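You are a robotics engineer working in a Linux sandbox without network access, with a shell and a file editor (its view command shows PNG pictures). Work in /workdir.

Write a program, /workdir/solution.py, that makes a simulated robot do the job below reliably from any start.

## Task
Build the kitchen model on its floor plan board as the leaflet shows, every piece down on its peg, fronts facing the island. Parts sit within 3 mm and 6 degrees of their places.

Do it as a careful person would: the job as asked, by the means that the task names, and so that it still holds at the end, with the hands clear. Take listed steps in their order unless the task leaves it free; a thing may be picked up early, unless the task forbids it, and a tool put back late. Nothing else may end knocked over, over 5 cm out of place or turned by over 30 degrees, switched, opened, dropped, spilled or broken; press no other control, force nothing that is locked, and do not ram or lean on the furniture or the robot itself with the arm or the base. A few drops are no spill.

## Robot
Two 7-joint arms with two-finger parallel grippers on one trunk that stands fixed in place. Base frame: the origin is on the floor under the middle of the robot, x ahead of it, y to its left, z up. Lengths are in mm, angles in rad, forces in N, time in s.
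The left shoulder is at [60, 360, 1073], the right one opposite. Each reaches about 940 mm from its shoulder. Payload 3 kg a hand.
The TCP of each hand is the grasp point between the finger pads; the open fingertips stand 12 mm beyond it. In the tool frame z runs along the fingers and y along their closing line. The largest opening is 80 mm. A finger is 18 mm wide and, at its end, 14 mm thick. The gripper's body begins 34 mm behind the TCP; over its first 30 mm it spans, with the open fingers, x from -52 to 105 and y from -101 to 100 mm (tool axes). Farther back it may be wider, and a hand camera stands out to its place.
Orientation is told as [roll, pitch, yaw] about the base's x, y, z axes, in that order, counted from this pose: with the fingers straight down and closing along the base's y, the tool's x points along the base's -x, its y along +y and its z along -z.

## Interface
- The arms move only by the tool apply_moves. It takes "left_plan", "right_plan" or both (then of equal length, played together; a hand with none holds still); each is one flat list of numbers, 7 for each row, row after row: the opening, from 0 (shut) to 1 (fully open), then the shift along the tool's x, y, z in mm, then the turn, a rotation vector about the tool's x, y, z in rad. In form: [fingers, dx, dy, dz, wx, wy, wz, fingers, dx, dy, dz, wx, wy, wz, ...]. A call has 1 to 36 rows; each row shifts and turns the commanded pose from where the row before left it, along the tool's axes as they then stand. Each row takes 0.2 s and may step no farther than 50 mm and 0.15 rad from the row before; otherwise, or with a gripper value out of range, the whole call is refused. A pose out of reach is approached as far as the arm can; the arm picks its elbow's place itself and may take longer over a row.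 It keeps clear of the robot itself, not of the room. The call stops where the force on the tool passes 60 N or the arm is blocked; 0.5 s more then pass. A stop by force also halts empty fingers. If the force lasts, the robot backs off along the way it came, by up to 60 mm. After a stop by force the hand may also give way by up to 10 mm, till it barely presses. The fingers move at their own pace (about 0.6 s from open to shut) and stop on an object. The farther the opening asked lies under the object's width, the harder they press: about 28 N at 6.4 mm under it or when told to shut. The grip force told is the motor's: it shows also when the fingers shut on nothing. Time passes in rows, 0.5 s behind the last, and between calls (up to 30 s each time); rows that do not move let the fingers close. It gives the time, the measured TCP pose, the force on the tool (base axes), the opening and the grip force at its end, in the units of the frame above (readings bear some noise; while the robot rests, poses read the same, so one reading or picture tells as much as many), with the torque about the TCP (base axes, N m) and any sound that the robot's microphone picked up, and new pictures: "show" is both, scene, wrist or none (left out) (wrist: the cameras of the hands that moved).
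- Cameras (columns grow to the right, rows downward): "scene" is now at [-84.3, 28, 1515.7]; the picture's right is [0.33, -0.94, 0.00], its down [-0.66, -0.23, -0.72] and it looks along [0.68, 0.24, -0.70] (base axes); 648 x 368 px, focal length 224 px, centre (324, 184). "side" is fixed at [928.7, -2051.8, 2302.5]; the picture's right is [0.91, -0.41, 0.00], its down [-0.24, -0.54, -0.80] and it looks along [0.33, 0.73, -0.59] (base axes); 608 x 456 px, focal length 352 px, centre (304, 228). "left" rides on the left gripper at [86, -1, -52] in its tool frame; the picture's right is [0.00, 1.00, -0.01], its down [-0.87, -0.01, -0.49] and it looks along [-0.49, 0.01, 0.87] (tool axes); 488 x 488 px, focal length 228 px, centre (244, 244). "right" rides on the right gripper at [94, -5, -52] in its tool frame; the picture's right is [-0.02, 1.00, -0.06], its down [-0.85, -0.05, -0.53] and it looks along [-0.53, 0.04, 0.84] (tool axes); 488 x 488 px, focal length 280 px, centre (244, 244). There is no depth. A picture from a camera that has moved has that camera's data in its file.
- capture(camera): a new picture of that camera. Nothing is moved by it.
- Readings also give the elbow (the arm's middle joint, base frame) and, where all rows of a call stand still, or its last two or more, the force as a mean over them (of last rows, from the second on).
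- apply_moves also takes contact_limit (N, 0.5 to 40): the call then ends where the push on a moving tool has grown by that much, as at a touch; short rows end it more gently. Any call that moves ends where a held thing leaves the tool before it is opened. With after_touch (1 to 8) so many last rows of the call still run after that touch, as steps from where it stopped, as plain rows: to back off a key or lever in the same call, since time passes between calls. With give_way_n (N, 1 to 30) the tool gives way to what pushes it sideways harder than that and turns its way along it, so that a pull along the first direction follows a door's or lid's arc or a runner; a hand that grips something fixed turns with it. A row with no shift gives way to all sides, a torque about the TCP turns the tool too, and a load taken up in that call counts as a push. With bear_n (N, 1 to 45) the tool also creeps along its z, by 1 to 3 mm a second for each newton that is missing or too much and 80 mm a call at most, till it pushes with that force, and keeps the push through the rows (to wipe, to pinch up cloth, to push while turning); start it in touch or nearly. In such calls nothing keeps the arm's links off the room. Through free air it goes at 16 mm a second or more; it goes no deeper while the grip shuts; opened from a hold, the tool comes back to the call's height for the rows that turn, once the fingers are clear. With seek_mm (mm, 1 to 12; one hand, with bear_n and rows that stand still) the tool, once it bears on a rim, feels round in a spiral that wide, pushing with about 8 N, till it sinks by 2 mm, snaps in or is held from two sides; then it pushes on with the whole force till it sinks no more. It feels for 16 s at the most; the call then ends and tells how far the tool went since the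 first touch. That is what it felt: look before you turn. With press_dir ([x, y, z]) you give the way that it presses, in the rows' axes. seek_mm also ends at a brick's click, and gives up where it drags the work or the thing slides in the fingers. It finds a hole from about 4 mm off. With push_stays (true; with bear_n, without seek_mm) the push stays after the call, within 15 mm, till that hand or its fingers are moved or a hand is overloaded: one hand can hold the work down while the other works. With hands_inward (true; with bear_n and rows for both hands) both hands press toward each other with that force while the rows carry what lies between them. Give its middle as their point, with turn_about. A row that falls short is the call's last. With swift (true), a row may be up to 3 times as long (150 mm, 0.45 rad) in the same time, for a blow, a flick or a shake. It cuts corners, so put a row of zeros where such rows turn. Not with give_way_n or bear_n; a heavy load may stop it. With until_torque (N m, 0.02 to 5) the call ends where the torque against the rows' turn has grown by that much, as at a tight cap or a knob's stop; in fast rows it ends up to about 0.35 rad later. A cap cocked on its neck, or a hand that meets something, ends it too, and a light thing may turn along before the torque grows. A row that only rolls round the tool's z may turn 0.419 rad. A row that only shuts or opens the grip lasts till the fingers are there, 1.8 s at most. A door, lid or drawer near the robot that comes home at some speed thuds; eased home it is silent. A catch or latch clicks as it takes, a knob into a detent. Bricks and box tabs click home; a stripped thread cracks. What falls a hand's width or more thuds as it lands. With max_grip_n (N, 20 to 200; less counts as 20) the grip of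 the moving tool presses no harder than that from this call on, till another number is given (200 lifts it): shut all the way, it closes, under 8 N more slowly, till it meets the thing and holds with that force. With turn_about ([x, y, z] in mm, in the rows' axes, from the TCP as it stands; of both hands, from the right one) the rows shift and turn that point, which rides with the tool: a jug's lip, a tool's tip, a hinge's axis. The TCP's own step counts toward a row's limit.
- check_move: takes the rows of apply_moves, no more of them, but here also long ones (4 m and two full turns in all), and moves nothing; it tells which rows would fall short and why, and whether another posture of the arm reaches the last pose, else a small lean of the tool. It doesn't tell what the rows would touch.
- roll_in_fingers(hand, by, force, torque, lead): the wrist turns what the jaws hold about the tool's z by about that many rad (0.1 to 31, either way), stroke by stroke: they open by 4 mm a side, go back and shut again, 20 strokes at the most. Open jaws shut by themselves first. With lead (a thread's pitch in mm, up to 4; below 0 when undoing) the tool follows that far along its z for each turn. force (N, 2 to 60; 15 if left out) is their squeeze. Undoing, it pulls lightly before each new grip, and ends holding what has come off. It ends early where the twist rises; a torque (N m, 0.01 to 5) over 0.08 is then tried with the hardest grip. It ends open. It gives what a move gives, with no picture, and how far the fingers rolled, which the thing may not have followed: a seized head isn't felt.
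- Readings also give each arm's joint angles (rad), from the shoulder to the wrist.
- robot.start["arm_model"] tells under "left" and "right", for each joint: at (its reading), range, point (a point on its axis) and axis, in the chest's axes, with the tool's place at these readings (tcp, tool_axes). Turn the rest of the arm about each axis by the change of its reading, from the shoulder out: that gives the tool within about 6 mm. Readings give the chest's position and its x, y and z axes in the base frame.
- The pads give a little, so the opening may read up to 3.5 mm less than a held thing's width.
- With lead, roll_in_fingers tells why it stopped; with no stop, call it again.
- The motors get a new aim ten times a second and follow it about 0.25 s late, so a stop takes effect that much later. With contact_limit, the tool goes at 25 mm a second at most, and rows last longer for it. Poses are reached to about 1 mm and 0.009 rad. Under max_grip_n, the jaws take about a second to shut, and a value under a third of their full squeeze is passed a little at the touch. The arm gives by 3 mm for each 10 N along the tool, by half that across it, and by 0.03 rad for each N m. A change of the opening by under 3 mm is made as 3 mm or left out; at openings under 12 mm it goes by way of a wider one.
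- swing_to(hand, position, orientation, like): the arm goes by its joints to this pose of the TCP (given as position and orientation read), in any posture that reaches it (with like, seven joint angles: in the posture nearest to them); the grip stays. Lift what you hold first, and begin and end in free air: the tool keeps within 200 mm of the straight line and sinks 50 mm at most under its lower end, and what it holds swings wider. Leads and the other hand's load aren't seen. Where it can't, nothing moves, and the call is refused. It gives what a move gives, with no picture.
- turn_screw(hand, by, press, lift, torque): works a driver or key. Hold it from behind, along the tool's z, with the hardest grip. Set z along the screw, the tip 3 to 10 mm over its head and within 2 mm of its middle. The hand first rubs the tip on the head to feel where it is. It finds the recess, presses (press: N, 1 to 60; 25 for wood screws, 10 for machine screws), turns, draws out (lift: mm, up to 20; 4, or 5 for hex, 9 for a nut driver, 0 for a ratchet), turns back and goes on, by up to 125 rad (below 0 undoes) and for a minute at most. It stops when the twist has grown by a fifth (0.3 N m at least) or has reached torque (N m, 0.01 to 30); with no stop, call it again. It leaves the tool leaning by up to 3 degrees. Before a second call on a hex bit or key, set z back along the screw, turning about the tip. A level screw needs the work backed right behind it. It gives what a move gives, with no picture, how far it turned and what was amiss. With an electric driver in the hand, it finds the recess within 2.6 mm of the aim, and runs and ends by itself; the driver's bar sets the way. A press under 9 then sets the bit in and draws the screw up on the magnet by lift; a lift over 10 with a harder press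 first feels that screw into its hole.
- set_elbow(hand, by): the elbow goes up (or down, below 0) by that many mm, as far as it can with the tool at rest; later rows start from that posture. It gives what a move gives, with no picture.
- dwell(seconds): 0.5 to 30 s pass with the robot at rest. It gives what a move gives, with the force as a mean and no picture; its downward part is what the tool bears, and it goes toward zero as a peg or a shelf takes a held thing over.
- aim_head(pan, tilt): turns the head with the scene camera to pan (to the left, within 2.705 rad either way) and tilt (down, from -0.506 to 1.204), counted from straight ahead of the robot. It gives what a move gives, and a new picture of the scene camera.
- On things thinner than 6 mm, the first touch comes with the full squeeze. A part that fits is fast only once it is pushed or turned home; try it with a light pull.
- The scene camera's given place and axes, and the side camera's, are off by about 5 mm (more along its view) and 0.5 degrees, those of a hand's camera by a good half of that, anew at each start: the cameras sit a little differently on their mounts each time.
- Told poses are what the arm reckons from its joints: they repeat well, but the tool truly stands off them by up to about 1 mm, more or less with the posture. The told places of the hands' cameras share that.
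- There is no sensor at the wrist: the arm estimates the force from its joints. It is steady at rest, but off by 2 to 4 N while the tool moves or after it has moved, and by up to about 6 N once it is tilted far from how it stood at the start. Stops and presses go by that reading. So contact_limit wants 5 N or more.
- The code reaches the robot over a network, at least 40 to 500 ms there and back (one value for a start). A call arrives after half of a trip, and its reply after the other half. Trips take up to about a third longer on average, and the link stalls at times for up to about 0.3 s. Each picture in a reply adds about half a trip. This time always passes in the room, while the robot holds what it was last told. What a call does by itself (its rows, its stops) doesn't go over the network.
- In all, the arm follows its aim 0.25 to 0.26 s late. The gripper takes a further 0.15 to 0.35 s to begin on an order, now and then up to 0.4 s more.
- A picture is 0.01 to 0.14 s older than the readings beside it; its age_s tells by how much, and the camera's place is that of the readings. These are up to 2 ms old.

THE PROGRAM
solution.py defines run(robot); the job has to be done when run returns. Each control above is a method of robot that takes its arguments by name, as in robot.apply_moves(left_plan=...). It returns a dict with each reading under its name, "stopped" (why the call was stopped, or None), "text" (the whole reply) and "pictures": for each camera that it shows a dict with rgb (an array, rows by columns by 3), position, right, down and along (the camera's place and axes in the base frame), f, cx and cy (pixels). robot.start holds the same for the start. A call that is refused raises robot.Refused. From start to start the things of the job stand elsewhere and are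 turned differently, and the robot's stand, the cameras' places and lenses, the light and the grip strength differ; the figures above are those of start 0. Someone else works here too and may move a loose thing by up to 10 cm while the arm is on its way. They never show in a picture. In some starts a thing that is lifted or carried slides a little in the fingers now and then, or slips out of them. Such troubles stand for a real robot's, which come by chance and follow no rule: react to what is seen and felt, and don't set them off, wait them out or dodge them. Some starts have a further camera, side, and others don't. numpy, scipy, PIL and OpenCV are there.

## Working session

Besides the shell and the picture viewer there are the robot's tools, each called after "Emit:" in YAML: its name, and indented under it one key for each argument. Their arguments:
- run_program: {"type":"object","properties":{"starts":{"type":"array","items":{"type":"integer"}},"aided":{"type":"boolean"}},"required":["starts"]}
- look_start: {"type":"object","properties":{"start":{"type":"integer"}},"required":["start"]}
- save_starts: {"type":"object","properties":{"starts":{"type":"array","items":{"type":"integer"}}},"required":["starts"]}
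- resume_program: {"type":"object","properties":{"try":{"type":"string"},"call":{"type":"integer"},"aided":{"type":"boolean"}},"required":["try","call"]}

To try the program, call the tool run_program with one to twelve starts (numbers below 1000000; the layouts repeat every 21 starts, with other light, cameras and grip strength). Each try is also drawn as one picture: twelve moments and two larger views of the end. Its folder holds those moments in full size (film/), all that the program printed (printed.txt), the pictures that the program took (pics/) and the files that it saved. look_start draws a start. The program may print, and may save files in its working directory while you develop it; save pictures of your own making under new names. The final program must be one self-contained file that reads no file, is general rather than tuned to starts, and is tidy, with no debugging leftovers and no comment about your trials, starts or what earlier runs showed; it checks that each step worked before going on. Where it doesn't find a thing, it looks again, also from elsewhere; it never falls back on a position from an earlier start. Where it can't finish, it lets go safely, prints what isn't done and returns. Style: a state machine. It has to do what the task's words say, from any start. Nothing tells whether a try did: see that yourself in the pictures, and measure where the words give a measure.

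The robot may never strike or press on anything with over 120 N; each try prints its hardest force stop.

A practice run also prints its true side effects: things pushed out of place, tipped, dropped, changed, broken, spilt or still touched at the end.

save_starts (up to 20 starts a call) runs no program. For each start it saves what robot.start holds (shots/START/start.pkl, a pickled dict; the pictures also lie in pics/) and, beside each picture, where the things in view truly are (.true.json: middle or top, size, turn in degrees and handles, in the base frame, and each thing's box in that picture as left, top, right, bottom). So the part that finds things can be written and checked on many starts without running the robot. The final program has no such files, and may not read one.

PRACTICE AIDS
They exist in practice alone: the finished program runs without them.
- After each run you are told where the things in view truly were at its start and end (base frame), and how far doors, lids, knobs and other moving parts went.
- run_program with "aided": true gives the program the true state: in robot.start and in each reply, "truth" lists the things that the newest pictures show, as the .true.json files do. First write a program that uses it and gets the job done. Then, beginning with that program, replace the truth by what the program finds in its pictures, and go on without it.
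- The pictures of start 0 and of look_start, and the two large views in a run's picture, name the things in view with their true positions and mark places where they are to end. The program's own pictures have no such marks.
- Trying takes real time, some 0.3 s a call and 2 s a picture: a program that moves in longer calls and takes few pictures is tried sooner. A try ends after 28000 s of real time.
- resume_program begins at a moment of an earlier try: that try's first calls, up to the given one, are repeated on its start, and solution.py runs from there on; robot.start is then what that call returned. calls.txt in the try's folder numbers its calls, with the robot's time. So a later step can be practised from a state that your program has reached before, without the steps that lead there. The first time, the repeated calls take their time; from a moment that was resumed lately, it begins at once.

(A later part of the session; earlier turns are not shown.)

```bash
cd /workdir/dev; cat src/40_arm.py
```

```text
# ---------------------------------------------------------------- arms

UPPER_ARM, FOREARM, WRIST_OFFSET, HAND_LENGTH = 327.0, 393.0, 88.0, 207.0
FOREARM_KINK = 0.21             # between the forearm's axis and the line from elbow to wrist
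SPAN = (222.0, 714.0)           # shoulder to wrist, folded and stretched
LEAST_BEND = 0.1                # of the wrist; where it would straighten, the arm throws its elbow out
TWIST = 2.72                    # usable turn of the last joint to either side of its middle
EASY_RANGE = np.array([(-2.2, 2.2), (-4, 4), (-2, 2), (-4, 4), (-4, 4), (LEAST_BEND, 4), (-4, 4)])
EASY_SWIVEL = 210.0             # how far the elbow may be swung aside
EASY_ROLLS = (1.2, 2.0)         # of the upper arm: where it can be helped, and at most
EASY_STEP = 0.55                # how far shoulder, upper arm and forearm may twist in one row
WHY = collections.Counter()  #DEV
FULL_GAP = 80.0
RISES = (0, 15, 30, 50, 70, 95, 120, 145, 220, 320)
LINK_RADII, LINK_MARGIN = np.array([66, 74, 74, 70, 64, 58, 58, 58]), 14.0


class Trouble(Exception):
    """A step didn't go as planned."""


class NoWay(Trouble):
    """The arm can't get to a pose."""


@dataclasses.dataclass
class Journey:
    """Where a hand is to go, and what it has to keep clear of."""

    goal: np.ndarray
    body: Boxes                 # the hand and its load, in the tool frame
    obstacles: Boxes
    beyond: tuple = ()          # poses that have to be open to the arm from the goal
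    cushion: Boxes = Boxes()    # what the hand alone keeps clear of


class Arm:
    """One arm: its readings, its commanded pose, its reach and the room that it takes."""

    def __init__(self, robot, hand):
        self.robot, self.hand = robot, hand
        self.side = 1.0 if hand == "left" else -1.0
        self.model = {key: np.array(value) for key, value in robot.start["arm_model"][hand].items()}
        self.limits = np.clip(self.model["range"] + [0.02, -0.02], EASY_RANGE[:, :1], EASY_RANGE[:, 1:])
        self.chest = pose(robot.start["chest position"])
        self.shoulder = apply(self.chest, self.model["point"][0])
        self.read(robot.start)
        self.aim, self.opening = self.tool, min(self.gap, FULL_GAP)
        self.home = pose((300, self.side * 340, 1400), FINGERS_DOWN)
        self.other_arm = Boxes.spanning((0, 365, -215 * self.side, -480 * self.side, 1380, 1730),
                                        (-200, 135, -250 * self.side, -470 * self.side, 700, 1600))
        self.mount = np.zeros(6)
        self.first_shot = self.shoot()
        self.lens = inv(self.tool) @ self.first_shot.told

    def read(self, reply):
        R = Rotation.from_euler("xyz", reply[self.hand + "_orientation"]).as_matrix() @ FINGERS_DOWN
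        self.tool = pose(reply[self.hand + "_position"], R)
        self.gap = reply[self.hand + "_finger_gap"]
        self.force = np.array(reply[self.hand + "_wrist_force"])  #DEV
        self.joints = np.array(reply[self.hand + "_joint angles"])
        self.reply = reply  #DEV
        self.stopped = reply["stopped"]
        for line in reply["text"].splitlines():
            if "leant" in line:
                print(line)
        self.text = reply["text"]  #DEV
        for line in self.text.splitlines():  #DEV
            if not line.startswith(("t:", "left_", "right_", "chest", "head pan", "stopped in", "stops so far")) and "joints allow" not in line: log("REMARK", line)  #DEV
        if self.stopped and "as much as was asked" not in self.stopped: log("HARDSTOP", self.stopped, self.tool[:3, 3], self.force)  #DEV
        if "leant" in self.text: log("LEANT", [l for l in self.text.split("\n") if "leant" in l], self.joints, self.tool[:3, 3])  #DEV

    def shoot(self):
        picture = self.robot.capture(camera=self.hand)["pictures"][self.hand]
        return Shot(picture, self.mount, self.tool, hand_screen(self.gap).at(self.tool))

    def preview(self, tool):
        """A shot with a stale picture, to tell what the camera would see from that tool pose."""
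        shot = copy.copy(self.first_shot)
        shot.told, shot.blockers = tool @ self.lens, hand_screen(FULL_GAP).at(tool)
        return shot

    def follow(self, waypoints, pace=45.0, turn=0.14, opening=None, rest=1, **options):
        """Moves through the waypoints at that pace per row; tells whether the move ran without a stop."""
        if opening is not None:
            self.opening = float(np.clip(opening, 0, FULL_GAP))
        steps, at = [], self.aim
        for target in waypoints:
            distance, angle = apart(at, target)
            count = int(np.ceil(max(distance / pace, angle / turn) - 1e-4))
            steps += [between(at, target, (i + 1) / count) for i in range(count)]
            at = target
        steps += [at] * max(rest, not steps)
        for first in range(0, len(steps), 36):
            rows, passed = [], [self.aim] + steps[first:first + 36]
            for step in steps[first:first + 36]:
                change = inv(self.aim) @ step
                rows += [self.opening / FULL_GAP, *change[:3, 3], *rotvec(change[:3, :3])]
                self.aim = step
            was = self.joints, self.reply["t"]  #DEV
            self.read(self.robot.apply_moves(**{self.hand + "_plan": [float(v) for v in rows]}, **options))
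            if SPY[0]: pickle.dump(dict(n=SPY[0].n, hand=self.hand, q0=was[0], q1=self.joints, dt=self.reply["t"] - was[1], way=passed, stopped=self.stopped, leant="leant" in self.text, options=options), SPY[0].moves); SPY[0].moves.flush()  #DEV
            distance, angle = apart(self.aim, self.tool)
            if self.stopped or distance > 16 or angle > 0.1:
                self.aim = nearest_on(passed, self.tool) if "row's line" in str(self.stopped) else self.tool
                return False
        return True

    def move(self, waypoints, pace=45.0, **options):
        if not self.follow(waypoints, pace, **options):
            raise Trouble(f"the {self.hand} arm was stopped ({self.stopped or 'it fell short'})")

    def wipe(self, waypoints, force):
        """Builds up a downward press, then moves through the waypoints in the same call."""
        length = sum(apart(a, b)[0] for a, b in zip(waypoints, waypoints[1:]))
        waypoints = [between(self.aim, waypoints[0], share) for share in (0.6, 0.8)] + list(waypoints)
        self.follow(waypoints, max(length / (34 - len(waypoints)), 4), bear_n=force, press_dir=(-self.aim[2, :3]).tolist())
        self.aim = shifted(self.aim, (self.tool - self.aim)[2, 3] * UP)

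    def correction(self, target):
        """The aim that would bring the tool from where it reads to the target."""
        return target @ inv(self.tool) @ self.aim

    def home_in(self, target, point, tolerance):
        """Corrects the aim until a point that rides with the tool stands above its place at the target."""
        for share in (1.0, 0.7, 0.5):
            if np.linalg.norm((apply(target, point) - apply(self.tool, point))[:2]) < tolerance:
                break
            self.move([between(self.aim, self.correction(target), share)], 6.0, rest=0)

    def wrist(self, tools):
        """Where the hand hangs from the wrist, and the way from there to the wrist's middle."""
        along = tools[..., :3, 2]
        root = tools[..., :3, 3] - HAND_LENGTH * along
        back = self.shoulder - root
        return root, unit(back - along * np.sum(back * along, -1, keepdims=True))

    def outreach(self, tools):
        """The way from the shoulder to the wrist's middle."""
        root, way = self.wrist(tools)
        return root + WRIST_OFFSET * way - self.shoulder

    def span(self, tools):
        return np.linalg.norm(self.outreach(tools), axis=-1)

    def bend(self, tools):
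        """The sine of the angle by which the hand is bent down from the forearm's line, with the elbow upright."""
        out, span, along = unit(self.outreach(tools)), self.span(tools), tools[..., :3, 2]
        corner = np.arccos(np.clip((FOREARM ** 2 + span ** 2 - UPPER_ARM ** 2) / (2 * FOREARM * span), -1, 1))
        dip = corner + FOREARM_KINK - np.arcsin(out[..., 2])
        return -np.sum(along * unit(out * [1, 1, 0]), -1) * np.sin(dip) - along[..., 2] * np.cos(dip)

    def lean_and_heading(self, tools):
        """Splits orientations into a lean off the plumb line and a heading within the last joint's range."""
        along, across = tools[..., :3, 2], tools[..., :3, 0]
        level = -across[..., :2] - along[..., :2] * (across[..., 2:] / np.maximum(1 - along[..., 2:], 1e-6))
        middle = self.easy_heading(tools)
        heading = middle + wrap(np.arctan2(level[..., 1], level[..., 0]) - middle)
        return unit(np.cross(-UP, along)) * np.arccos(np.clip(-along[..., 2:], -1, 1)), heading

    def easy_heading(self, tools):
        out = tools[..., :3, 3] - HAND_LENGTH * tools[..., :3, 2] - self.shoulder
        return np.arctan2(out[..., 1], out[..., 0]) - self.side * np.pi / 4

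    def twist(self, tools):
        return np.abs(self.lean_and_heading(tools)[1] - self.easy_heading(tools))

    def reaches(self, tools, spare=0.0):
        span = self.span(tools)
        return ((span > SPAN[0] + spare) & (span < SPAN[1] - spare) & (self.twist(tools) < TWIST)
                & (self.bend(tools) > LEAST_BEND + spare / 60))

    def within_reach(self, tool):
        """The pose, shifted level towards or away from the shoulder as far as the arm needs."""
        for _ in range(4):
            span = self.span(tool)
            excess = span - np.clip(span, SPAN[0] - 5, SPAN[1] - 1)
            if abs(excess) < 0.2:
                break
            tool = shifted(tool, -excess * unit((self.wrist(tool)[0] - self.shoulder) * [1, 1, 0]))
        return tool

    def chain(self, joints):
        """The tool pose at these joint angles, the Jacobian (m, rad), and each joint's axis and point."""
        R, shift, axes, points = np.eye(3), self.chest[:3, 3], np.zeros((7, 3)), np.zeros((7, 3))
        for i, turn in enumerate(joints - self.model["at"]):
            axes[i], points[i] = R @ self.model["axis"][i], R @ self.model["point"][i] + shift
            step = rot(axes[i] * turn)
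            R, shift = step @ R, step @ (shift - points[i]) + points[i]
        tool = pose(R @ self.model["tcp"] + shift, R @ self.model["tool_axes"].T)
        return tool, np.vstack([np.cross(axes, tool[:3, 3] - points).T / 1000, axes.T]), axes, points

    def solve(self, joints, target, nudge=0.0):
        """The nearest joint angles that put the tool at a pose close by, or None if a joint would leave its easy range."""
        low, high = np.minimum(self.limits[:, 0], joints - 0.01), np.maximum(self.limits[:, 1], joints + 0.01)
        joints = joints + nudge
        for _ in range(8):
            tool, slopes, _, _ = self.chain(joints)
            turn = cv2.Rodrigues(target[:3, :3] @ tool[:3, :3].T)[0].ravel()
            error = np.concatenate([(target[:3, 3] - tool[:3, 3]) / 1000, turn])
            if np.abs(error).max() < 4e-4:
                WHY.update(np.flatnonzero((joints < low) | (joints > high)) + 1)  #DEV
                return joints if np.all((low < joints) & (joints < high)) else None
            joints = joints + slopes.T @ np.linalg.solve(slopes @ slopes.T + 1e-5 * np.eye(6), error)
        return None

    def link_room(self, joints, obstacles):
        """How far the arm's links, taken as balls, stay from the obstacles."""
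        _, _, axes, points = self.chain(joints)
        elbow, wrist = points[3], points[4]
        forearm = axes[4] * np.sign(axes[4] @ (elbow - wrist))
        balls = np.array([points[2], elbow + 45 * axes[3], elbow - 45 * axes[3], wrist + 320 * forearm,
                          wrist + 220 * forearm, wrist + 110 * forearm - self.side * 60 * axes[5],
                          wrist - self.side * 72 * axes[5], wrist])
        return (obstacles.distances(balls) - LINK_RADII).min()

    def swivel(self, joints):
        """How far the elbow stands beside the upright plane through shoulder and wrist."""
        points = self.chain(joints)[3]
        return (points[3] - points[0]) @ unit(np.cross(UP, points[4] - points[0]))

    def postures(self, joints, obstacles):
        """This posture, then those that the elbow can swing to while the tool rests, the most upright first."""
        if abs(self.swivel(joints)) < 110:
            yield joints
        tool, found = self.chain(joints)[0], [joints]
        need, widest = min(LINK_MARGIN, self.link_room(joints, obstacles) - 3), max(EASY_SWIVEL, abs(self.swivel(joints)) + 20)
        for sense in (-1, 1):
            q, way = joints, sense * np.linalg.svd(self.chain(joints)[1])[2][-1]
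            for _ in range(10):
                idle = np.linalg.svd(self.chain(q)[1])[2][-1]
                way = idle * np.sign(idle @ way)
                q = self.solve(q, tool, 0.25 * way)
                if (q is None or self.link_room(q, obstacles) < need or abs(self.swivel(q)) > widest
                        or abs(q[2]) > max(1.5, abs(joints[2]))):
                    break
                found.append(q)
        yield from sorted(found, key=lambda q: abs(self.swivel(q)) + 40 * abs(q[2]) + 30 * abs(q[4])
                          - 1.5 * min(self.link_room(q, obstacles), 70))

    def track(self, joints, way, obstacles, roll=np.pi):
        """The postures in which the arm would follow the way, as far as it reaches and stays clear."""
        need, passed = min(LINK_MARGIN, self.link_room(joints, obstacles) - 1), []
        for tool in way:
            before, joints = joints, self.solve(joints, tool)
            if (joints is None or abs(joints[2]) > roll or max(abs(joints - before)[:5:2]) > EASY_STEP
                    or self.link_room(joints, obstacles) < need):
                break
            passed.append(joints)
        return passed

    def sure_steps(self, postures, obstacles):
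        """How many of the postures ahead stay clear even if the elbow wanders farther than is reckoned."""
        elbow = self.chain(self.joints)[3][3]
        for i, joints in enumerate(postures):
            drift = min(50, 0.4 * np.linalg.norm(self.chain(joints)[3][3] - elbow))
            if 5 < i < len(postures) - 2 and self.link_room(joints, obstacles) < drift:
                return i
        return len(postures)

    def legs(self, joints, way, obstacles, beyond=()):
        """Splits a way into legs (posture to start in, poses, last posture) that keep the links clear, or None.

        The poses beyond its end have to be open to the arm without a further change of posture.
        """
        return next(filter(None, (self.legs_within(roll, joints, way, obstacles, beyond) for roll in EASY_ROLLS)), None)

    def legs_within(self, roll, joints, way, obstacles, beyond):
        legs = []
        while len(legs) < 5:
            best = (joints, [])
            for posture in self.postures(joints, obstacles):
                passed = self.track(posture, [*way, *beyond], obstacles, max(roll, abs(joints[2]) + 0.1))
                if len(passed) == len(way) + len(beyond):
                    return legs + [(posture, way, passed[-1])]
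                best = max(best, (posture, passed), key=lambda option: len(option[1]))
            count = min(len(best[1]) - 1, len(way))
            if count < 1:
                break
            joints = best[1][count - 1]
            legs.append((best[0], way[:count], joints))
            way = way[count:]
        return None

    def take_posture(self, joints):
        """Swings the elbow in small steps, so that the tool stays where it is."""
        start = self.joints
        count = int(np.ceil(np.abs(joints - start).max() / 0.4 - 0.15))
        orientation = Rotation.from_matrix(self.aim[:3, :3] @ FINGERS_DOWN).as_euler("xyz")
        for i in range(count):
            like = start + (joints - start) * (i + 1) / count
            try:
                self.read(self.robot.swing_to(hand=self.hand, position=self.aim[:3, 3].tolist(),
                                              orientation=orientation.tolist(), like=like.tolist()))
            except self.robot.Refused:
                log("REFUSED swing", self.joints, like)  #DEV
                return self.read(self.robot.set_elbow(hand=self.hand, by=30))
            log("swing", self.hand, like, self.joints, apart(self.aim, self.tool), self.text.split("\n")[0])  #DEV

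    def rehearse(self, joints, start, journey):
        """The posture in which a journey would end, or None if there is no clear way."""
        obstacles, beyond = journey.obstacles + self.other_arm, journey.beyond
        way = self.route(start, journey.goal, journey.body, obstacles + journey.cushion)
        legs = way and self.legs(joints, way, obstacles, beyond)
        if not legs: log("  rehearsal fails", "legs" if way else "route", len(beyond))  #DEV
        return legs[-1][-1] if legs else None

    def travel(self, journey, pace=45.0):
        """Makes a journey, if need be by way of a place high up, where the shoulder turns back."""
        with contextlib.suppress(NoWay):
            return self.go(journey, pace)
        points = [(x, self.side * y, z) for z, x, y in itertools.product((1040, 1180), (450, 580, 700), (190, 340, 60))]
        for point, share in itertools.product(points + [self.home[:3, 3]], (1, 0)):
            via = dataclasses.replace(journey, goal=pose(point, between(self.aim, journey.goal, share)[:3, :3]), beyond=())
            if self.clearances(via.goal[None], via.body, via.obstacles) > 20:
                joints = self.rehearse(self.joints, self.aim, via)
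                if joints is not None and self.rehearse(joints, via.goal, journey) is not None:
                    log("VIA", point, share, self.joints)  #DEV
                    with contextlib.suppress(NoWay):
                        self.go(via, pace)
                        return self.go(journey, pace)
        raise NoWay(f"the {self.hand} arm has no clear way")

    def go(self, journey, pace=45.0, **options):
        """Makes a journey by the simplest clear way. The other arm has to be at home."""
        obstacles, beyond = journey.obstacles + self.other_arm, journey.beyond
        ends = self.aim, journey.goal, journey.body, obstacles + journey.cushion
        way = self.route(*ends) or self.route(*ends, margin=5.0)
        for _ in range(16 if way else 0):
            legs = self.legs(self.joints, way, obstacles, beyond)
            if not legs:
                break
            self.take_posture(legs[0][0])
            passed = self.track(self.joints, [*way, *beyond], obstacles)
            through = len(legs) == 1 and len(passed) == len(way) + len(beyond)
            leg = way[:self.sure_steps(passed[:min(len(legs[0][1]), len(passed) - (not through))], obstacles)]
            if leg and not self.confirms(leg):
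                break
            if leg:
                self.move(leg, pace, **options)
            way = way[len(leg):]
            if through and not way:
                return self.true_up()
        log("no way", way is None, self.aim[:3, 3], journey.goal[:3, 3], self.joints)  #DEV
        raise NoWay(f"the {self.hand} arm has no clear way")

    def true_up(self):
        """Rows add up on the robot's own aim, which strays at stops; in free air the tool shows by how much."""
        goal, (distance, angle) = self.aim, apart(self.aim, self.tool)
        if distance > 2.2 or angle > 0.015:
            log("true up", distance, angle)  #DEV
            self.aim = self.tool
            self.move([goal], 6.0, rest=0)

    def confirms(self, waypoints):
        """Asks the robot whether it can follow the waypoints from where it stands."""
        keep = np.unique(np.linspace(0, len(waypoints) - 1, min(36, len(waypoints))).round().astype(int))
        rows, at = [], self.aim
        for i in keep:
            change = inv(at) @ waypoints[i]
            rows += [self.opening / FULL_GAP, *change[:3, 3], *rotvec(change[:3, :3])]
            at = waypoints[i]
        try:
            return "fall short" not in self.robot.check_move(**{self.hand + "_plan": [float(v) for v in rows]})["text"]
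        except self.robot.Refused:
            return False

    def body(self, gap):
        """The hand with its camera and bracket, in the tool frame."""
        camera = Boxes.spanning((-14, 14, -14, 14, -27, 1)).at(self.lens)
        bracket = Boxes.spanning((30, self.lens[0, 3], -12, 12, -100, self.lens[2, 3] - 16))
        return hand_boxes(gap) + camera + bracket

    def wrist_boxes(self, tools):
        root, way = self.wrist(tools)
        frames = tools.copy()
        frames[:, :3] = np.stack([way, np.cross(tools[:, :3, 2], way), tools[:, :3, 2], root], -1)
        return Boxes.spanning((30, 150, 56 * self.side, -120 * self.side, -70, 55)).at_each(frames)

    def sweep(self, start, goal, step=30.0):
        """Poses from start to goal that turn the hand the way round that its last joint allows."""
        (lean0, heading0), (lean1, heading1) = self.lean_and_heading(start), self.lean_and_heading(goal)
        travel = goal[:3, 3] - start[:3, 3]
        turn = np.hypot(heading1 - heading0, np.linalg.norm(lean1 - lean0))
        count = max(1, int(np.ceil(max(np.linalg.norm(travel) / step, turn / 0.125))))
        return [pose(start[:3, 3] + k * travel,
                     rot(lean0 + k * (lean1 - lean0)) @ rot_z(heading0 + k * (heading1 - heading0)) @ FINGERS_DOWN)
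                for k in np.arange(1, count + 1) / count]

    def clearances(self, tools, body, obstacles, far=24.0):
        """How far the hand, with what it holds, and the wrist stay from the obstacles at each pose."""
        hand = body.at_each(tools).gaps(obstacles, far).reshape(len(tools), len(body) * len(obstacles))
        return np.hstack([hand, self.wrist_boxes(tools).gaps(obstacles, far)]).min(1, initial=far)

    def detours(self, start, goal):
        """The corners of ways from start to goal: rising gently; up, level and down; then bent away from the sides."""
        low, high = sorted((start[2, 3], goal[2, 3]))
        for rise in RISES[:6]:
            if rise + 15 < goal[2, 3] - start[2, 3] < 170:
                yield [start, self.within_reach(shifted(start, rise * UP)), goal]
        lower = [low + rise for rise in (145, 70, 15) if low + rise < high - 40]
        asides = [(-80, -40 * self.side, 0), (30, -100 * self.side, 0), (-160, -80 * self.side, 0)]
        for height, aside in itertools.chain(
                itertools.product(lower + [high + rise for rise in RISES], [None]),
                itertools.product(lower + [high + rise for rise in (30, 80, 140, 220)], asides)):
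            if height < max(high, self.home[2, 3]) + 1:
                corners = [shifted(end, (height - end[2, 3]) * UP) for end in (start, goal)]
                corners[1:1] = [shifted(corner, aside) for corner in corners if aside]
                yield [start] + [self.within_reach(corner) for corner in corners] + [goal]

    def route(self, start, goal, body, obstacles, margin=14.0):
        """The simplest way from start to goal that keeps the body clear, or None."""
        ends = np.array([start, goal])
        rooms = self.clearances(ends, body, obstacles)
        for corners in self.detours(start, goal):
            way = [self.within_reach(tool) for a, b in zip(corners, corners[1:])
                   if max(apart(a, b)) > 0.01 for tool in self.sweep(a, b, 42.0)][:-1] + [goal]
            tools = np.array(way + [between(a, b, 0.5) for a, b in zip([start] + way, way)])
            away = np.linalg.norm(tools[:, None, :3, 3] - ends[:, :3, 3], axis=2)
            aside = (np.linalg.norm(tools[:, None, :2, 3] - ends[:, :2, 3], axis=2)
                     + 70 * np.linalg.norm(tools[:, None, :3, :3] - ends[:, :3, :3], axis=(2, 3)))
            need = np.minimum(rooms - 1.5, 0.7 * rooms) + 0.2 * np.maximum(aside - 4, 0)
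            need = np.minimum(margin, np.maximum(need, np.where(away > 150, 2, -np.inf)).min(1))
            if np.all(self.clearances(tools, body, obstacles, margin) >= need):
                return way
        return None

    def viewpoints(self, chance, points, ways, near, obstacles, count=12000):
        """Clear poses, drawn by chance, from which the camera faces one of the points from about its way."""
        pick = chance.integers(len(points), size=count)
        outward = unit(ways[pick] + chance.normal(0, 0.25, (count, 3)))
        eyes = points[pick] + outward * near * chance.uniform(0.7, 1.8, (count, 1))
        leans, headings = chance.normal(0, 0.35, (count, 3)) * [1, 1, 0], chance.uniform(-np.pi, np.pi, (count, 1)) * UP
        tools = np.tile(np.eye(4), (count, 1, 1))
        tools[:, :3, :3] = (Rotation.from_rotvec(leans) * Rotation.from_rotvec(headings)).as_matrix() @ FINGERS_DOWN
        tools[:, :3, 3] = eyes - tools[:, :3, :3] @ self.lens[:3, 3]
        facing = np.sum(tools[:, :3, :3] @ self.lens[:3, 2] * outward, 1) < -0.87
        ahead = (tools[:, 0, 3] > 280) & (tools[:, 1, 3] * self.side > -300)
        tools = tools[facing & ahead & (np.linalg.norm(leans, axis=1) < 0.7) & self.reaches(tools, 10)][:600]
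        return tools[self.clearances(tools, self.body(FULL_GAP), obstacles + self.other_arm) > 18][:250]
```

```bash
cd /workdir/dev; cat src/70_job.py
```

```text
# ---------------------------------------------------------------- the job

OVERVIEWS = (   # rounds of places to look for the board from, for each arm: x, y, heading and lean
    (((380, 330, 0, 0.15), (520, 330, -0.7, 0)), ((380, -100, 0, 0.15), (560, -120, 0.7, 0))),
    (((600, 250, 0, -0.3), (420, 300, -1.4, 0)), ((600, -100, 0, -0.3), (420, -150, 1.4, 0))))
OVERVIEW_HEIGHT = 1140.0
CALIBRATION_REACHES = (7, 6, 5, 5, 5, 4, 4, 3, 3, 2, 1.5, 1.5)
SLIDE_FORCES = (7, 11, 15)
MOST_TROUBLES, MOST_MOVES, MOST_PRESSES, MOST_INSPECTIONS = 10, 80, 9, 3


class Job:
    """The state machine. Each state is the method of its name, which gives the next state."""

    def __init__(self, robot):
        self.robot = robot
        self.arms = [Arm(robot, hand) for hand in HANDS]
        self.scene = self.lookout = self.planner = None
        self.move = None
        self.held = None        # the pose of the held piece in the tool frame
        self.leads = []         # places near which something has to be looked for
        self.shifted = set()    # pieces that have been set down elsewhere, so that they can be seen anew
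        self.troubles = collections.Counter()
        self.moves = self.slides = self.second_looks = self.inspections = 0
        self.approved = False

    def run(self):
        state = State.OVERVIEW
        while state:
            log(f"== {state.name} t={max(a.reply['t'] for a in self.arms)}")  #DEV
            if max(a.reply['t'] for a in self.arms) > CAP: state = State.FINISH  #DEV
            try:
                state = getattr(self, state.name.lower())()
            except Exception as trouble:
                if not isinstance(trouble, Trouble): import traceback; log("CRASH", traceback.format_exc())  #DEV
                state = self.after(trouble, state)

    def after(self, trouble, state):
        """The state to go on with after a trouble."""
        print(f"{state.name.lower()}: {trouble}")
        log("TROUBLE", state.name, trouble)  #DEV
        step = self.scene and self.scene.next_piece()
        self.troubles[step] += 1
        if state is State.FINISH:
            return None
        return State.RECOVER if self.planner and self.troubles[step] < MOST_TROUBLES else State.FINISH

    def overview(self):
        shots = []
        for arm in self.arms:
            raised = shifted(arm.aim, (OVERVIEW_HEIGHT - arm.aim[2, 3]) * UP)
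            arm.move([raised, pose((380, arm.side * 330, OVERVIEW_HEIGHT), FINGERS_DOWN)], opening=FULL_GAP)
        for places in OVERVIEWS:
            for arm, views in zip(self.arms, places):
                for x, y, heading, lean in views:
                    view = pose((x, y, OVERVIEW_HEIGHT), rot_z(heading) @ rot([0, lean, 0]) @ FINGERS_DOWN)
                    arm.follow(arm.sweep(arm.aim, view, 45))
                    shots.append(arm.shoot())
                    record(None, shots[-1])  #DEV
            merit, board, scale = find_board(shots)
            log("overview", merit, six(board), scale)  #DEV
            if merit > 0.3:
                self.scene = Scene(find_table(shots, board), board, scale)
                self.lookout = Lookout(self.scene, self.arms)
                return State.CALIBRATE
        raise Trouble("the floor plan board isn't to be seen")

    def calibrate(self):
        scene, shots = self.scene, []
        for _ in range(2):
            shots += [shot for arm in self.arms[::-1] for shot in self.lookout.look_at_board(arm)]
            board, scale = fit_board(shots, scene.board, scene.scale, (8, 6, 4))
            if agreement(shots, BOARD.scaled(scale), board, slack=3)[0] < 0.4:
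                _, board, scale = find_board(shots)
            board, scale = fit_board(shots, board, scale, CALIBRATION_REACHES, [arm.mount for arm in self.arms])
            log("calibrated", agreement(shots, BOARD.scaled(scale), board), six(board), scale, [a.mount for a in self.arms])  #DEV
            if agreement(shots, BOARD.scaled(scale), board, slack=2)[0] > 0.55:
                scene.measure(board, scale)
                self.planner = Planner(scene, self.arms)
                return State.SEARCH
        raise Trouble("the close pictures don't show the board")

    def search(self):
        scene, lookout = self.scene, self.lookout
        places = self.leads + [scene.middle(name) for name in lookout.doubts if name in scene.poses]
        shots = lookout.look_over(places or None) or lookout.look_over()
        if not places:
            scene.leaflet = find_leaflet(shots, scene.table)
        lookout.review(places, shots)
        self.leads, lookout.doubts, fallen = [], set(), bool(places)
        for rounds_left in (3, 2, 1, 0):
            found = lookout.find(shots, fallen)
            unsure = [name for name in found if name in ORDER and not lookout.certain(name, shots)]
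            missing = [name for name in ORDER if name not in scene.poses]
            log("found", found, "unsure", unsure, "missing", missing)  #DEV
            if not (rounds_left and unsure + missing):
                break
            shots += lookout.look_around(unsure, 2 + len(unsure)) if unsure else []
            shots += lookout.look_over() if missing else []
            fallen |= bool(missing) and rounds_left < 3
            for family in FAMILIES:
                for name in set(family) & set(found) if set(family) & set(unsure + missing) else ():
                    scene.forget(name)
        for name in scene.loose():
            if name not in unsure and scene.sits(name, scene.poses[name], 2.8):
                scene.seated.append(name)
        scene.unproven -= set(found)
        scene.unproven |= {name for name in found if name in unsure or not upright(scene.poses[name])}
        compare(scene, found)  #DEV
        return State.CHOOSE

    def choose(self):
        name = self.scene.next_piece()
        if self.lookout.doubts or self.leads:
            return State.SEARCH
        if self.moves >= MOST_MOVES:
            return State.FINISH
        self.move = None
        if name is None:
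            self.move = self.planner.put_back() if self.troubles[None] < 2 else None
            self.moves += 1
            return State.REACH if self.move else State.INSPECT
        if name not in self.scene.poses:
            self.troubles[name] += 3
            raise Trouble(f"the {name} isn't to be seen")
        self.move = self.planner.next_move(name in self.scene.unproven and name not in self.shifted)
        if not self.move:
            self.leads.append(self.scene.middle(name))
            self.park()
            self.planner.forget_rehearsals()
            raise Trouble(f"no hand can get the {name} to its peg")
        self.moves += 1
        return State.REACH

    def reach(self):
        arm = self.move.arm
        self.lookout.make_way_for(arm)
        arm.opening = self.move.opening
        arm.travel(self.planner.way_in(self.move))
        self.sight()
        return State.SEARCH if self.lookout.doubts else self.move.action

    def sight(self, shifts=((0, 0, 0),)):
        """Looks at the piece to be taken, which may be off by one of the shifts, and corrects the move by what is seen."""
        scene, move, name = self.scene, self.move, self.move.name
        shot, before = self.lookout.shoot(move.arm), scene.poses[name]
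        shape, screens = scene.kit[name], scene.screens(name)
        spread = [2, 2, 0, 0, 0, 0.05 * (turns_alike(name) < 3 or not upright(before))]
        fits = [fit_pose([shot], shape, shifted(before, shift), screens, spread, (8, 5, 3, 1.5)) for shift in shifts]
        scene.poses[name] = max(fits, key=lambda fit: merit_of([shot], shape, fit, screens))
        change = scene.poses[name] @ inv(before)
        move.stroke = [(change @ tool, gap) for tool, gap in move.stroke]
        self.lookout.check(shot)
        log("sight", name, six(inv(before) @ scene.poses[name]), "tool", six(inv(move.entry) @ move.arm.tool)); compare(scene, [name])  #DEV

    def go_down(self, height):
        """Brings the hand to that height above the move's entry, and sees that the piece is still there."""
        scene, move, arm, name = self.scene, self.move, self.move.arm, self.move.name
        body = arm.body(move.opening)
        depth = scene.boxes(name).top() - body.at(move.entry).bottom()
        close = arm.within_reach(shifted(move.entry, (depth + 10) * UP))
        arm.go(Journey(close, body, scene.things() + scene.top(), move.tools), 10, contact_limit=15)
        if not arm.follow([shifted(move.entry, height * UP)], 5, contact_limit=8):
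            log("early touch", (arm.tool - move.entry)[:3, 3], arm.force)  #DEV
            if (arm.tool - move.entry)[2, 3] > height + 2.5:
                raise Trouble(f"the fingers have met something above the {name}")
            arm.move([shifted(arm.aim, UP)])
            height = (arm.tool - move.entry)[2, 3]
        self.sight()
        if name in self.lookout.doubts:
            raise Trouble(f"the {name} isn't at the fingers")
        arm.home_in(shifted(move.entry, height * UP), np.zeros(3), 1.0)

    def touch_down(self):
        """Lowers the fingers till they bear."""
        move, arm = self.move, self.move.arm
        arm.follow([shifted(arm.aim, (move.entry[2, 3] - arm.tool[2, 3] - 5) * UP)], 2, rest=0, contact_limit=5)
        log("stroke touch", bool(arm.stopped), (arm.tool - move.entry)[:3, 3], arm.force); self.lookout.shoot(arm)  #DEV

    def slide(self):
        scene, move, arm = self.scene, self.move, self.move.arm
        self.go_down(scene.boxes("wall").top() + 4 - arm.body(move.opening).at(move.entry).bottom())
        self.touch_down()
        if not self.slides:
            scene.rest_place = scene.poses.get("rest")
        self.planner.setbacks.append((arm.hand, move.tool, 1.5))
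        arm.wipe(shifted(arm.aim, -1.5 * UP) @ inv(move.entry) @ move.tools, SLIDE_FORCES[self.slides % len(SLIDE_FORCES)])
        self.slides += 1
        log("stroke wiped", six(inv(move.tool) @ arm.tool), arm.force, "want", apply(move.way[-1], self.scene.kit["wall"].middle), np.degrees(yaw_of(move.way[-1]))); self.lookout.shoot(arm)  #DEV
        arm.move([shifted(arm.aim, 12 * UP)], 3)
        self.withdraw(arm)
        self.leads.append(move.tool[:3, 3])
        self.lose("wall")
        return State.SEARCH

    def shove(self):
        scene, arm, way = self.scene, self.move.arm, self.scene.table[:3, 1]
        self.go_down(0)
        ahead = (self.move.tool - arm.tool)[:3, 3] @ way
        arm.move([shifted(arm.aim, max(ahead - 30, 0) * way)], 5, rest=0, contact_limit=15)
        if arm.follow([shifted(arm.aim, 42 * way)], 2, rest=0, contact_limit=9):
            raise Trouble("the wall hasn't met the room's wall")
        log("stroke push", (arm.tool - self.move.tool)[:3, 3] @ way + 14, arm.force); self.lookout.shoot(arm)  #DEV
        finger, middle = np.sign(arm.tool[2, 1]), scene.middle("wall")
        ahead = (apply(arm.tool, (0, -finger * FULL_GAP / 2, 12)) - middle) @ way + scene.kit["wall"].size[0] / 2
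        scene.poses["wall"] = scene.berth(middle + ahead * way, scene.poses["wall"][:3, 2])
        self.move = self.planner.scoop(scene.poses["wall"], finger)[0]
        arm.move([shifted(arm.aim, -6 * way)], 3)
        return State.SCOOP

    def scoop(self):
        move, arm = self.move, self.move.arm
        self.sight(np.outer(range(-24, 25, 6), self.scene.table[:3, 0]))
        if "wall" in self.lookout.doubts:
            raise Trouble("the wall isn't at the fingers")
        arm.home_in(shifted(move.entry, SHOVE_HEIGHT * UP), np.zeros(3), 0.7)
        self.touch_down()
        arm.move([shifted(arm.aim, 0.4 * UP)])
        self.take()
        arm.move([shifted(arm.aim, -50 * self.scene.table[:3, 1])], 8)
        move.target = self.planner.refuge(move, self.held)
        return State.CARRY

    def grasp(self):
        self.go_down(0)
        self.take()
        return State.CARRY

    def take(self):
        """Runs the move's stroke, shuts the fingers and lifts the piece."""
        move, arm, name = self.move, self.move.arm, self.move.name
        offset = arm.aim @ inv(move.entry)
        for gap, part in itertools.groupby(move.stroke[1:], key=lambda step: step[1]):
            tools = [offset @ tool for tool, _ in part]
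            if not arm.follow(tools, 4, turn=0.05, opening=gap, contact_limit=25):
                if "left the tool" not in str(arm.stopped):
                    raise Trouble(f"the fingers don't get round the {name}")
                arm.move(tools[-1:], 4, turn=0.05, contact_limit=25)
            log("stroke", gap, True, arm.gap, arm.force); self.lookout.shoot(arm)  #DEV
        arm.move([], opening=0, rest=5)
        log("closed", arm.gap, move.width, arm.force)  #DEV
        if abs(arm.gap + 1 - move.width) > (3 if name in ORDER else 7):
            raise Trouble(f"the fingers haven't got the {name} squarely")
        self.held = pinched(inv(arm.tool) @ move.tool) @ inv(move.grip)
        self.second_looks = 0
        arm.move([self.planner.lift(move, self.held, arm.aim)], 8)

    def holding(self):
        return self.held is not None and self.move.arm.gap > 2.5 and "left the tool" not in str(self.move.arm.stopped)

    def check_hold(self):
        if self.move.arm.gap < self.move.width - 6:
            self.move.width = self.move.arm.gap
            self.scene.unproven.add(self.move.name)
            raise Trouble(f"the {self.move.name} has slipped " + ("in" if self.holding() else "out of") + " the fingers")

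    def goal(self):
        return self.planner.goal(self.move, self.held)

    def carry(self):
        move = self.move
        inject(self)  #DEV
        move.arm.travel(self.planner.way_over(move, self.held, True), 30)
        self.take_aim(True)
        if move.target is not None:
            return State.SET_DOWN
        move.arm.go(self.planner.way_over(move, self.held, False), 10, contact_limit=9)
        return State.SEAT if self.take_aim() else State.CARRY

    def take_aim(self, high=False):
        """Looks at the held piece and at its target. Tells whether to go on: a slide is measured from higher up."""
        scene, move, arm, name = self.scene, self.move, self.move.arm, self.move.name
        self.check_hold()
        scene.poses[name] = arm.tool @ self.held
        shot = self.lookout.shoot(arm)
        shape, screens = scene.kit[name], scene.screens(name)
        in_view = high or share_in_view(shot, shape, scene.poses[name], screens) > 0.25
        tipped, suspected = len(move.stroke) > 1, high and self.second_looks > 0
        slid = fit_slide(shot, shape, self.held, screens, move.tool, tipped, suspected) if in_view else None
        if slid is not None: log("slid", "HL"[not high], six(slid @ inv(self.held))[[0, 2, 4]].round(1))  #DEV
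        if slid is not None and high:
            self.held = slid
            scene.poses[name] = arm.tool @ slid
        elif slid is not None and self.second_looks < 2:
            self.second_looks += 1
            return False
        if move.target is None:
            self.lookout.fit_base(name, shot)
        self.lookout.check(shot, name)
        compare(scene, [name, CARRIERS.get(name, "board")])  #DEV
        if self.lookout.doubts & {"board", CARRIERS.get(name)} and move.target is None:
            raise Trouble(f"the peg of the {name} isn't where it was")
        if move.target is None and not self.planner.has_room(move, self.goal()):
            raise Trouble(f"the {name} has slid too far in the fingers")
        return True

    def press(self, goal, limit, beyond=3):
        """Lowers the held piece till it bears; gives its height above the goal."""
        arm = self.move.arm
        drop = arm.tool[2, 3] - goal[2, 3] + beyond + limit / 3
        arm.follow([shifted(arm.aim, -drop * UP)], 2, rest=0, contact_limit=limit)
        log("press", six(inv(goal) @ arm.tool), arm.force, arm.stopped)  #DEV
        self.check_hold()
        return arm.tool[2, 3] - goal[2, 3]

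    def seat(self):
        arm, name, misses = self.move.arm, self.move.name, []
        peg = peg_height(name) * self.scene.scale
        for _ in range(MOST_PRESSES):
            goal, foot = self.goal(), self.held[:3, 3]
            hover = shifted(goal, next_offset(goal[:3, 1], misses) + (peg + 3) * UP)
            arm.move([arm.correction(hover)], 4, rest=0, contact_limit=9)
            arm.home_in(hover, foot, 0.6)
            tried = apply(arm.tool, foot) - apply(goal, foot)
            height = self.press(goal, 6)
            if 1.2 < height < peg + 1.5:
                height = self.press(goal, 16)
            log("tried", name, goal[:3, :3].T @ (tried * [1, 1, 0]), height)  #DEV
            if height < 2.8:
                return State.RELEASE
            misses.append((tried, height < peg - 1))
            arm.move([shifted(arm.aim, max(peg + 4 - height, 3) * UP)], 4)
            if height > peg + 2.5 and len(misses) > 1:
                break
            if not self.take_aim():
                return State.CARRY
        raise Trouble(f"the {name} doesn't go down on its peg")

    def set_down(self):
        move, goal = self.move, self.goal()
        move.arm.follow([shifted(goal, (move.arm.aim - goal)[2, 3] * UP), shifted(goal, 6 * UP)], 6, rest=0, contact_limit=8)
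        if self.press(goal, 6, 12) > 3 and self.press(goal, 9, 12) > self.planner.sag(move, self.held, goal) + 3:
            raise Trouble(f"something is under the {move.name}")
        return State.RELEASE

    def release(self):
        scene, move, arm, name = self.scene, self.move, self.move.arm, self.move.name
        goal = self.goal() @ self.held
        scene.poses[name] = shifted(goal, ((arm.tool @ self.held)[:3, 3] - goal[:3, 3]) * [1, 1, 0])
        self.let_go(self.planner.opening(name, arm, arm.tool, move.width))
        shot = self.lookout.shoot(arm)
        spread = [1, 1, 0, 0, 0, 0.03 * (turns_alike(name) < 3)]
        scene.poses[name] = fit_pose([shot], scene.kit[name], scene.poses[name], scene.screens(name), spread)
        self.lookout.confirmed.pop(name, None)
        self.lookout.check(shot)
        log("released", name, six(inv(goal) @ scene.poses[name])); compare(scene, [name])  #DEV
        if move.target is None:
            scene.poses[name] = scene.poses[name] @ inv(move.turn)
            scene.seated.append(name)
            if not scene.sits(name, scene.poses[name], 2.8):
                self.lookout.doubts.add(name)
        elif name in scene.unproven or move.settles:
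            self.shifted.add(name)
            self.lose(name)
        self.withdraw(arm)
        return State.CHOOSE

    def let_go(self, opening):
        """Opens the fingers and lifts them off the piece."""
        arm, self.held = self.move.arm, None
        arm.follow([], opening=opening)
        top = self.scene.boxes(self.move.name).top()
        arm.move([shifted(arm.aim, max(10, top + 20 - arm.body(opening).at(arm.tool).bottom()) * UP)], 10)

    def withdraw(self, arm):
        """Lifts the hand above all that stands on the table."""
        rise = self.scene.rise_to_clear(arm.body(arm.opening).at(arm.tool))
        if rise > 0:
            arm.move([arm.within_reach(shifted(arm.aim, rise * UP))], 30, rest=0)

    def park(self):
        for arm in self.arms:
            self.withdraw(arm)
        for arm in self.arms:
            self.lookout.park(arm)

    def lose(self, name):
        """Forgets a piece, so that it is looked for where it was last."""
        self.leads.append(self.scene.middle(name))
        self.scene.forget(name)

    def recover(self):
        move, scene = self.move, self.scene
        if move and self.held is not None:
            scene.poses[move.name] = move.arm.tool @ self.held
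            if self.holding():
                self.planner.setbacks.append((move.arm.hand, self.goal(), 5.0))
                self.leads.append(move.arm.tool[:3, 3])
                move.arm.follow([shifted(move.arm.aim, 15 * UP)], 8)
                move.target = self.planner.refuge(move, self.held)
                return State.CARRY
            self.held = None
            self.lose(move.name)
        elif move and move.name in scene.poses:
            self.planner.setbacks.append((move.arm.hand, move.tool, 5.0))
            self.lose(move.name)
            move.arm.follow([], opening=max(move.opening, move.arm.opening))
        self.move = None
        for arm in self.arms:
            self.withdraw(arm)
        return State.SEARCH

    def inspect(self):
        scene = self.scene
        self.inspections += 1
        shots = self.lookout.look_around(ORDER, 7)
        self.lookout.review([scene.middle(name) for name in ORDER], shots)
        self.approved = scene.next_piece() is None
        compare(scene, ORDER)  #DEV
        if self.approved or self.inspections >= MOST_INSPECTIONS:
            return State.FINISH
        self.leads += [scene.seat(name)[:3, 3] for name in ORDER if name not in scene.poses]
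        return State.CHOOSE

    def finish(self):
        undone = [name for name in ORDER if not self.scene or name not in self.scene.seated]
        print("Not on their pegs: " + ", ".join(undone) if undone else
              "The model is built." if self.approved else "The model is built, but not looked over.")
        if self.holding():
            arm = self.move.arm
            drop = self.planner.load(self.move, self.held).at(arm.tool).bottom() - self.scene.floor + 3
            arm.follow([shifted(arm.aim, -drop * UP)], 3, contact_limit=6)
            self.scene.poses[self.move.name] = arm.tool @ self.held
            self.let_go(self.move.width + FINGER_PLAY)
        if self.lookout:
            self.park()


def pinched(offset):
    """What is left of a piece's offset in the tool frame once the pads have squared it."""
    return pose(offset[:3, 3] * [1, 0, 1], rot(rotvec(offset[:3, :3]) * [0, 1, 0]))


def next_offset(closing, misses):
    """The level offset at which the peg most likely is; it is surest along the closing line.

    Each miss is an offset, and whether the piece sank as far as the peg's chamfer there.
    """
    grid = level_grid((-5, -5), (5.1, 5.1), 0.25, 0)
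    along = grid @ unit(closing * [1, 1, 0])
    odds = np.exp(-0.5 * (np.sum(grid ** 2, 2) / 2.0 ** 2 + along ** 2 / 1.8 ** 2))
    for miss, chamfer in misses:
        distance = np.linalg.norm(grid[..., :2] - miss[:2], axis=2)
        odds *= ramp(distance, 0.8, 1.9) * (1 - 0.8 * ramp(distance, 2.4, 3.2) * chamfer)
    return grid.reshape(-1, 3)[ndimage.gaussian_filter(odds, 2.5).argmax()]


def run(robot):
    robot = spy(robot)  #DEV
    Job(robot).run()
    report()  #DEV
```

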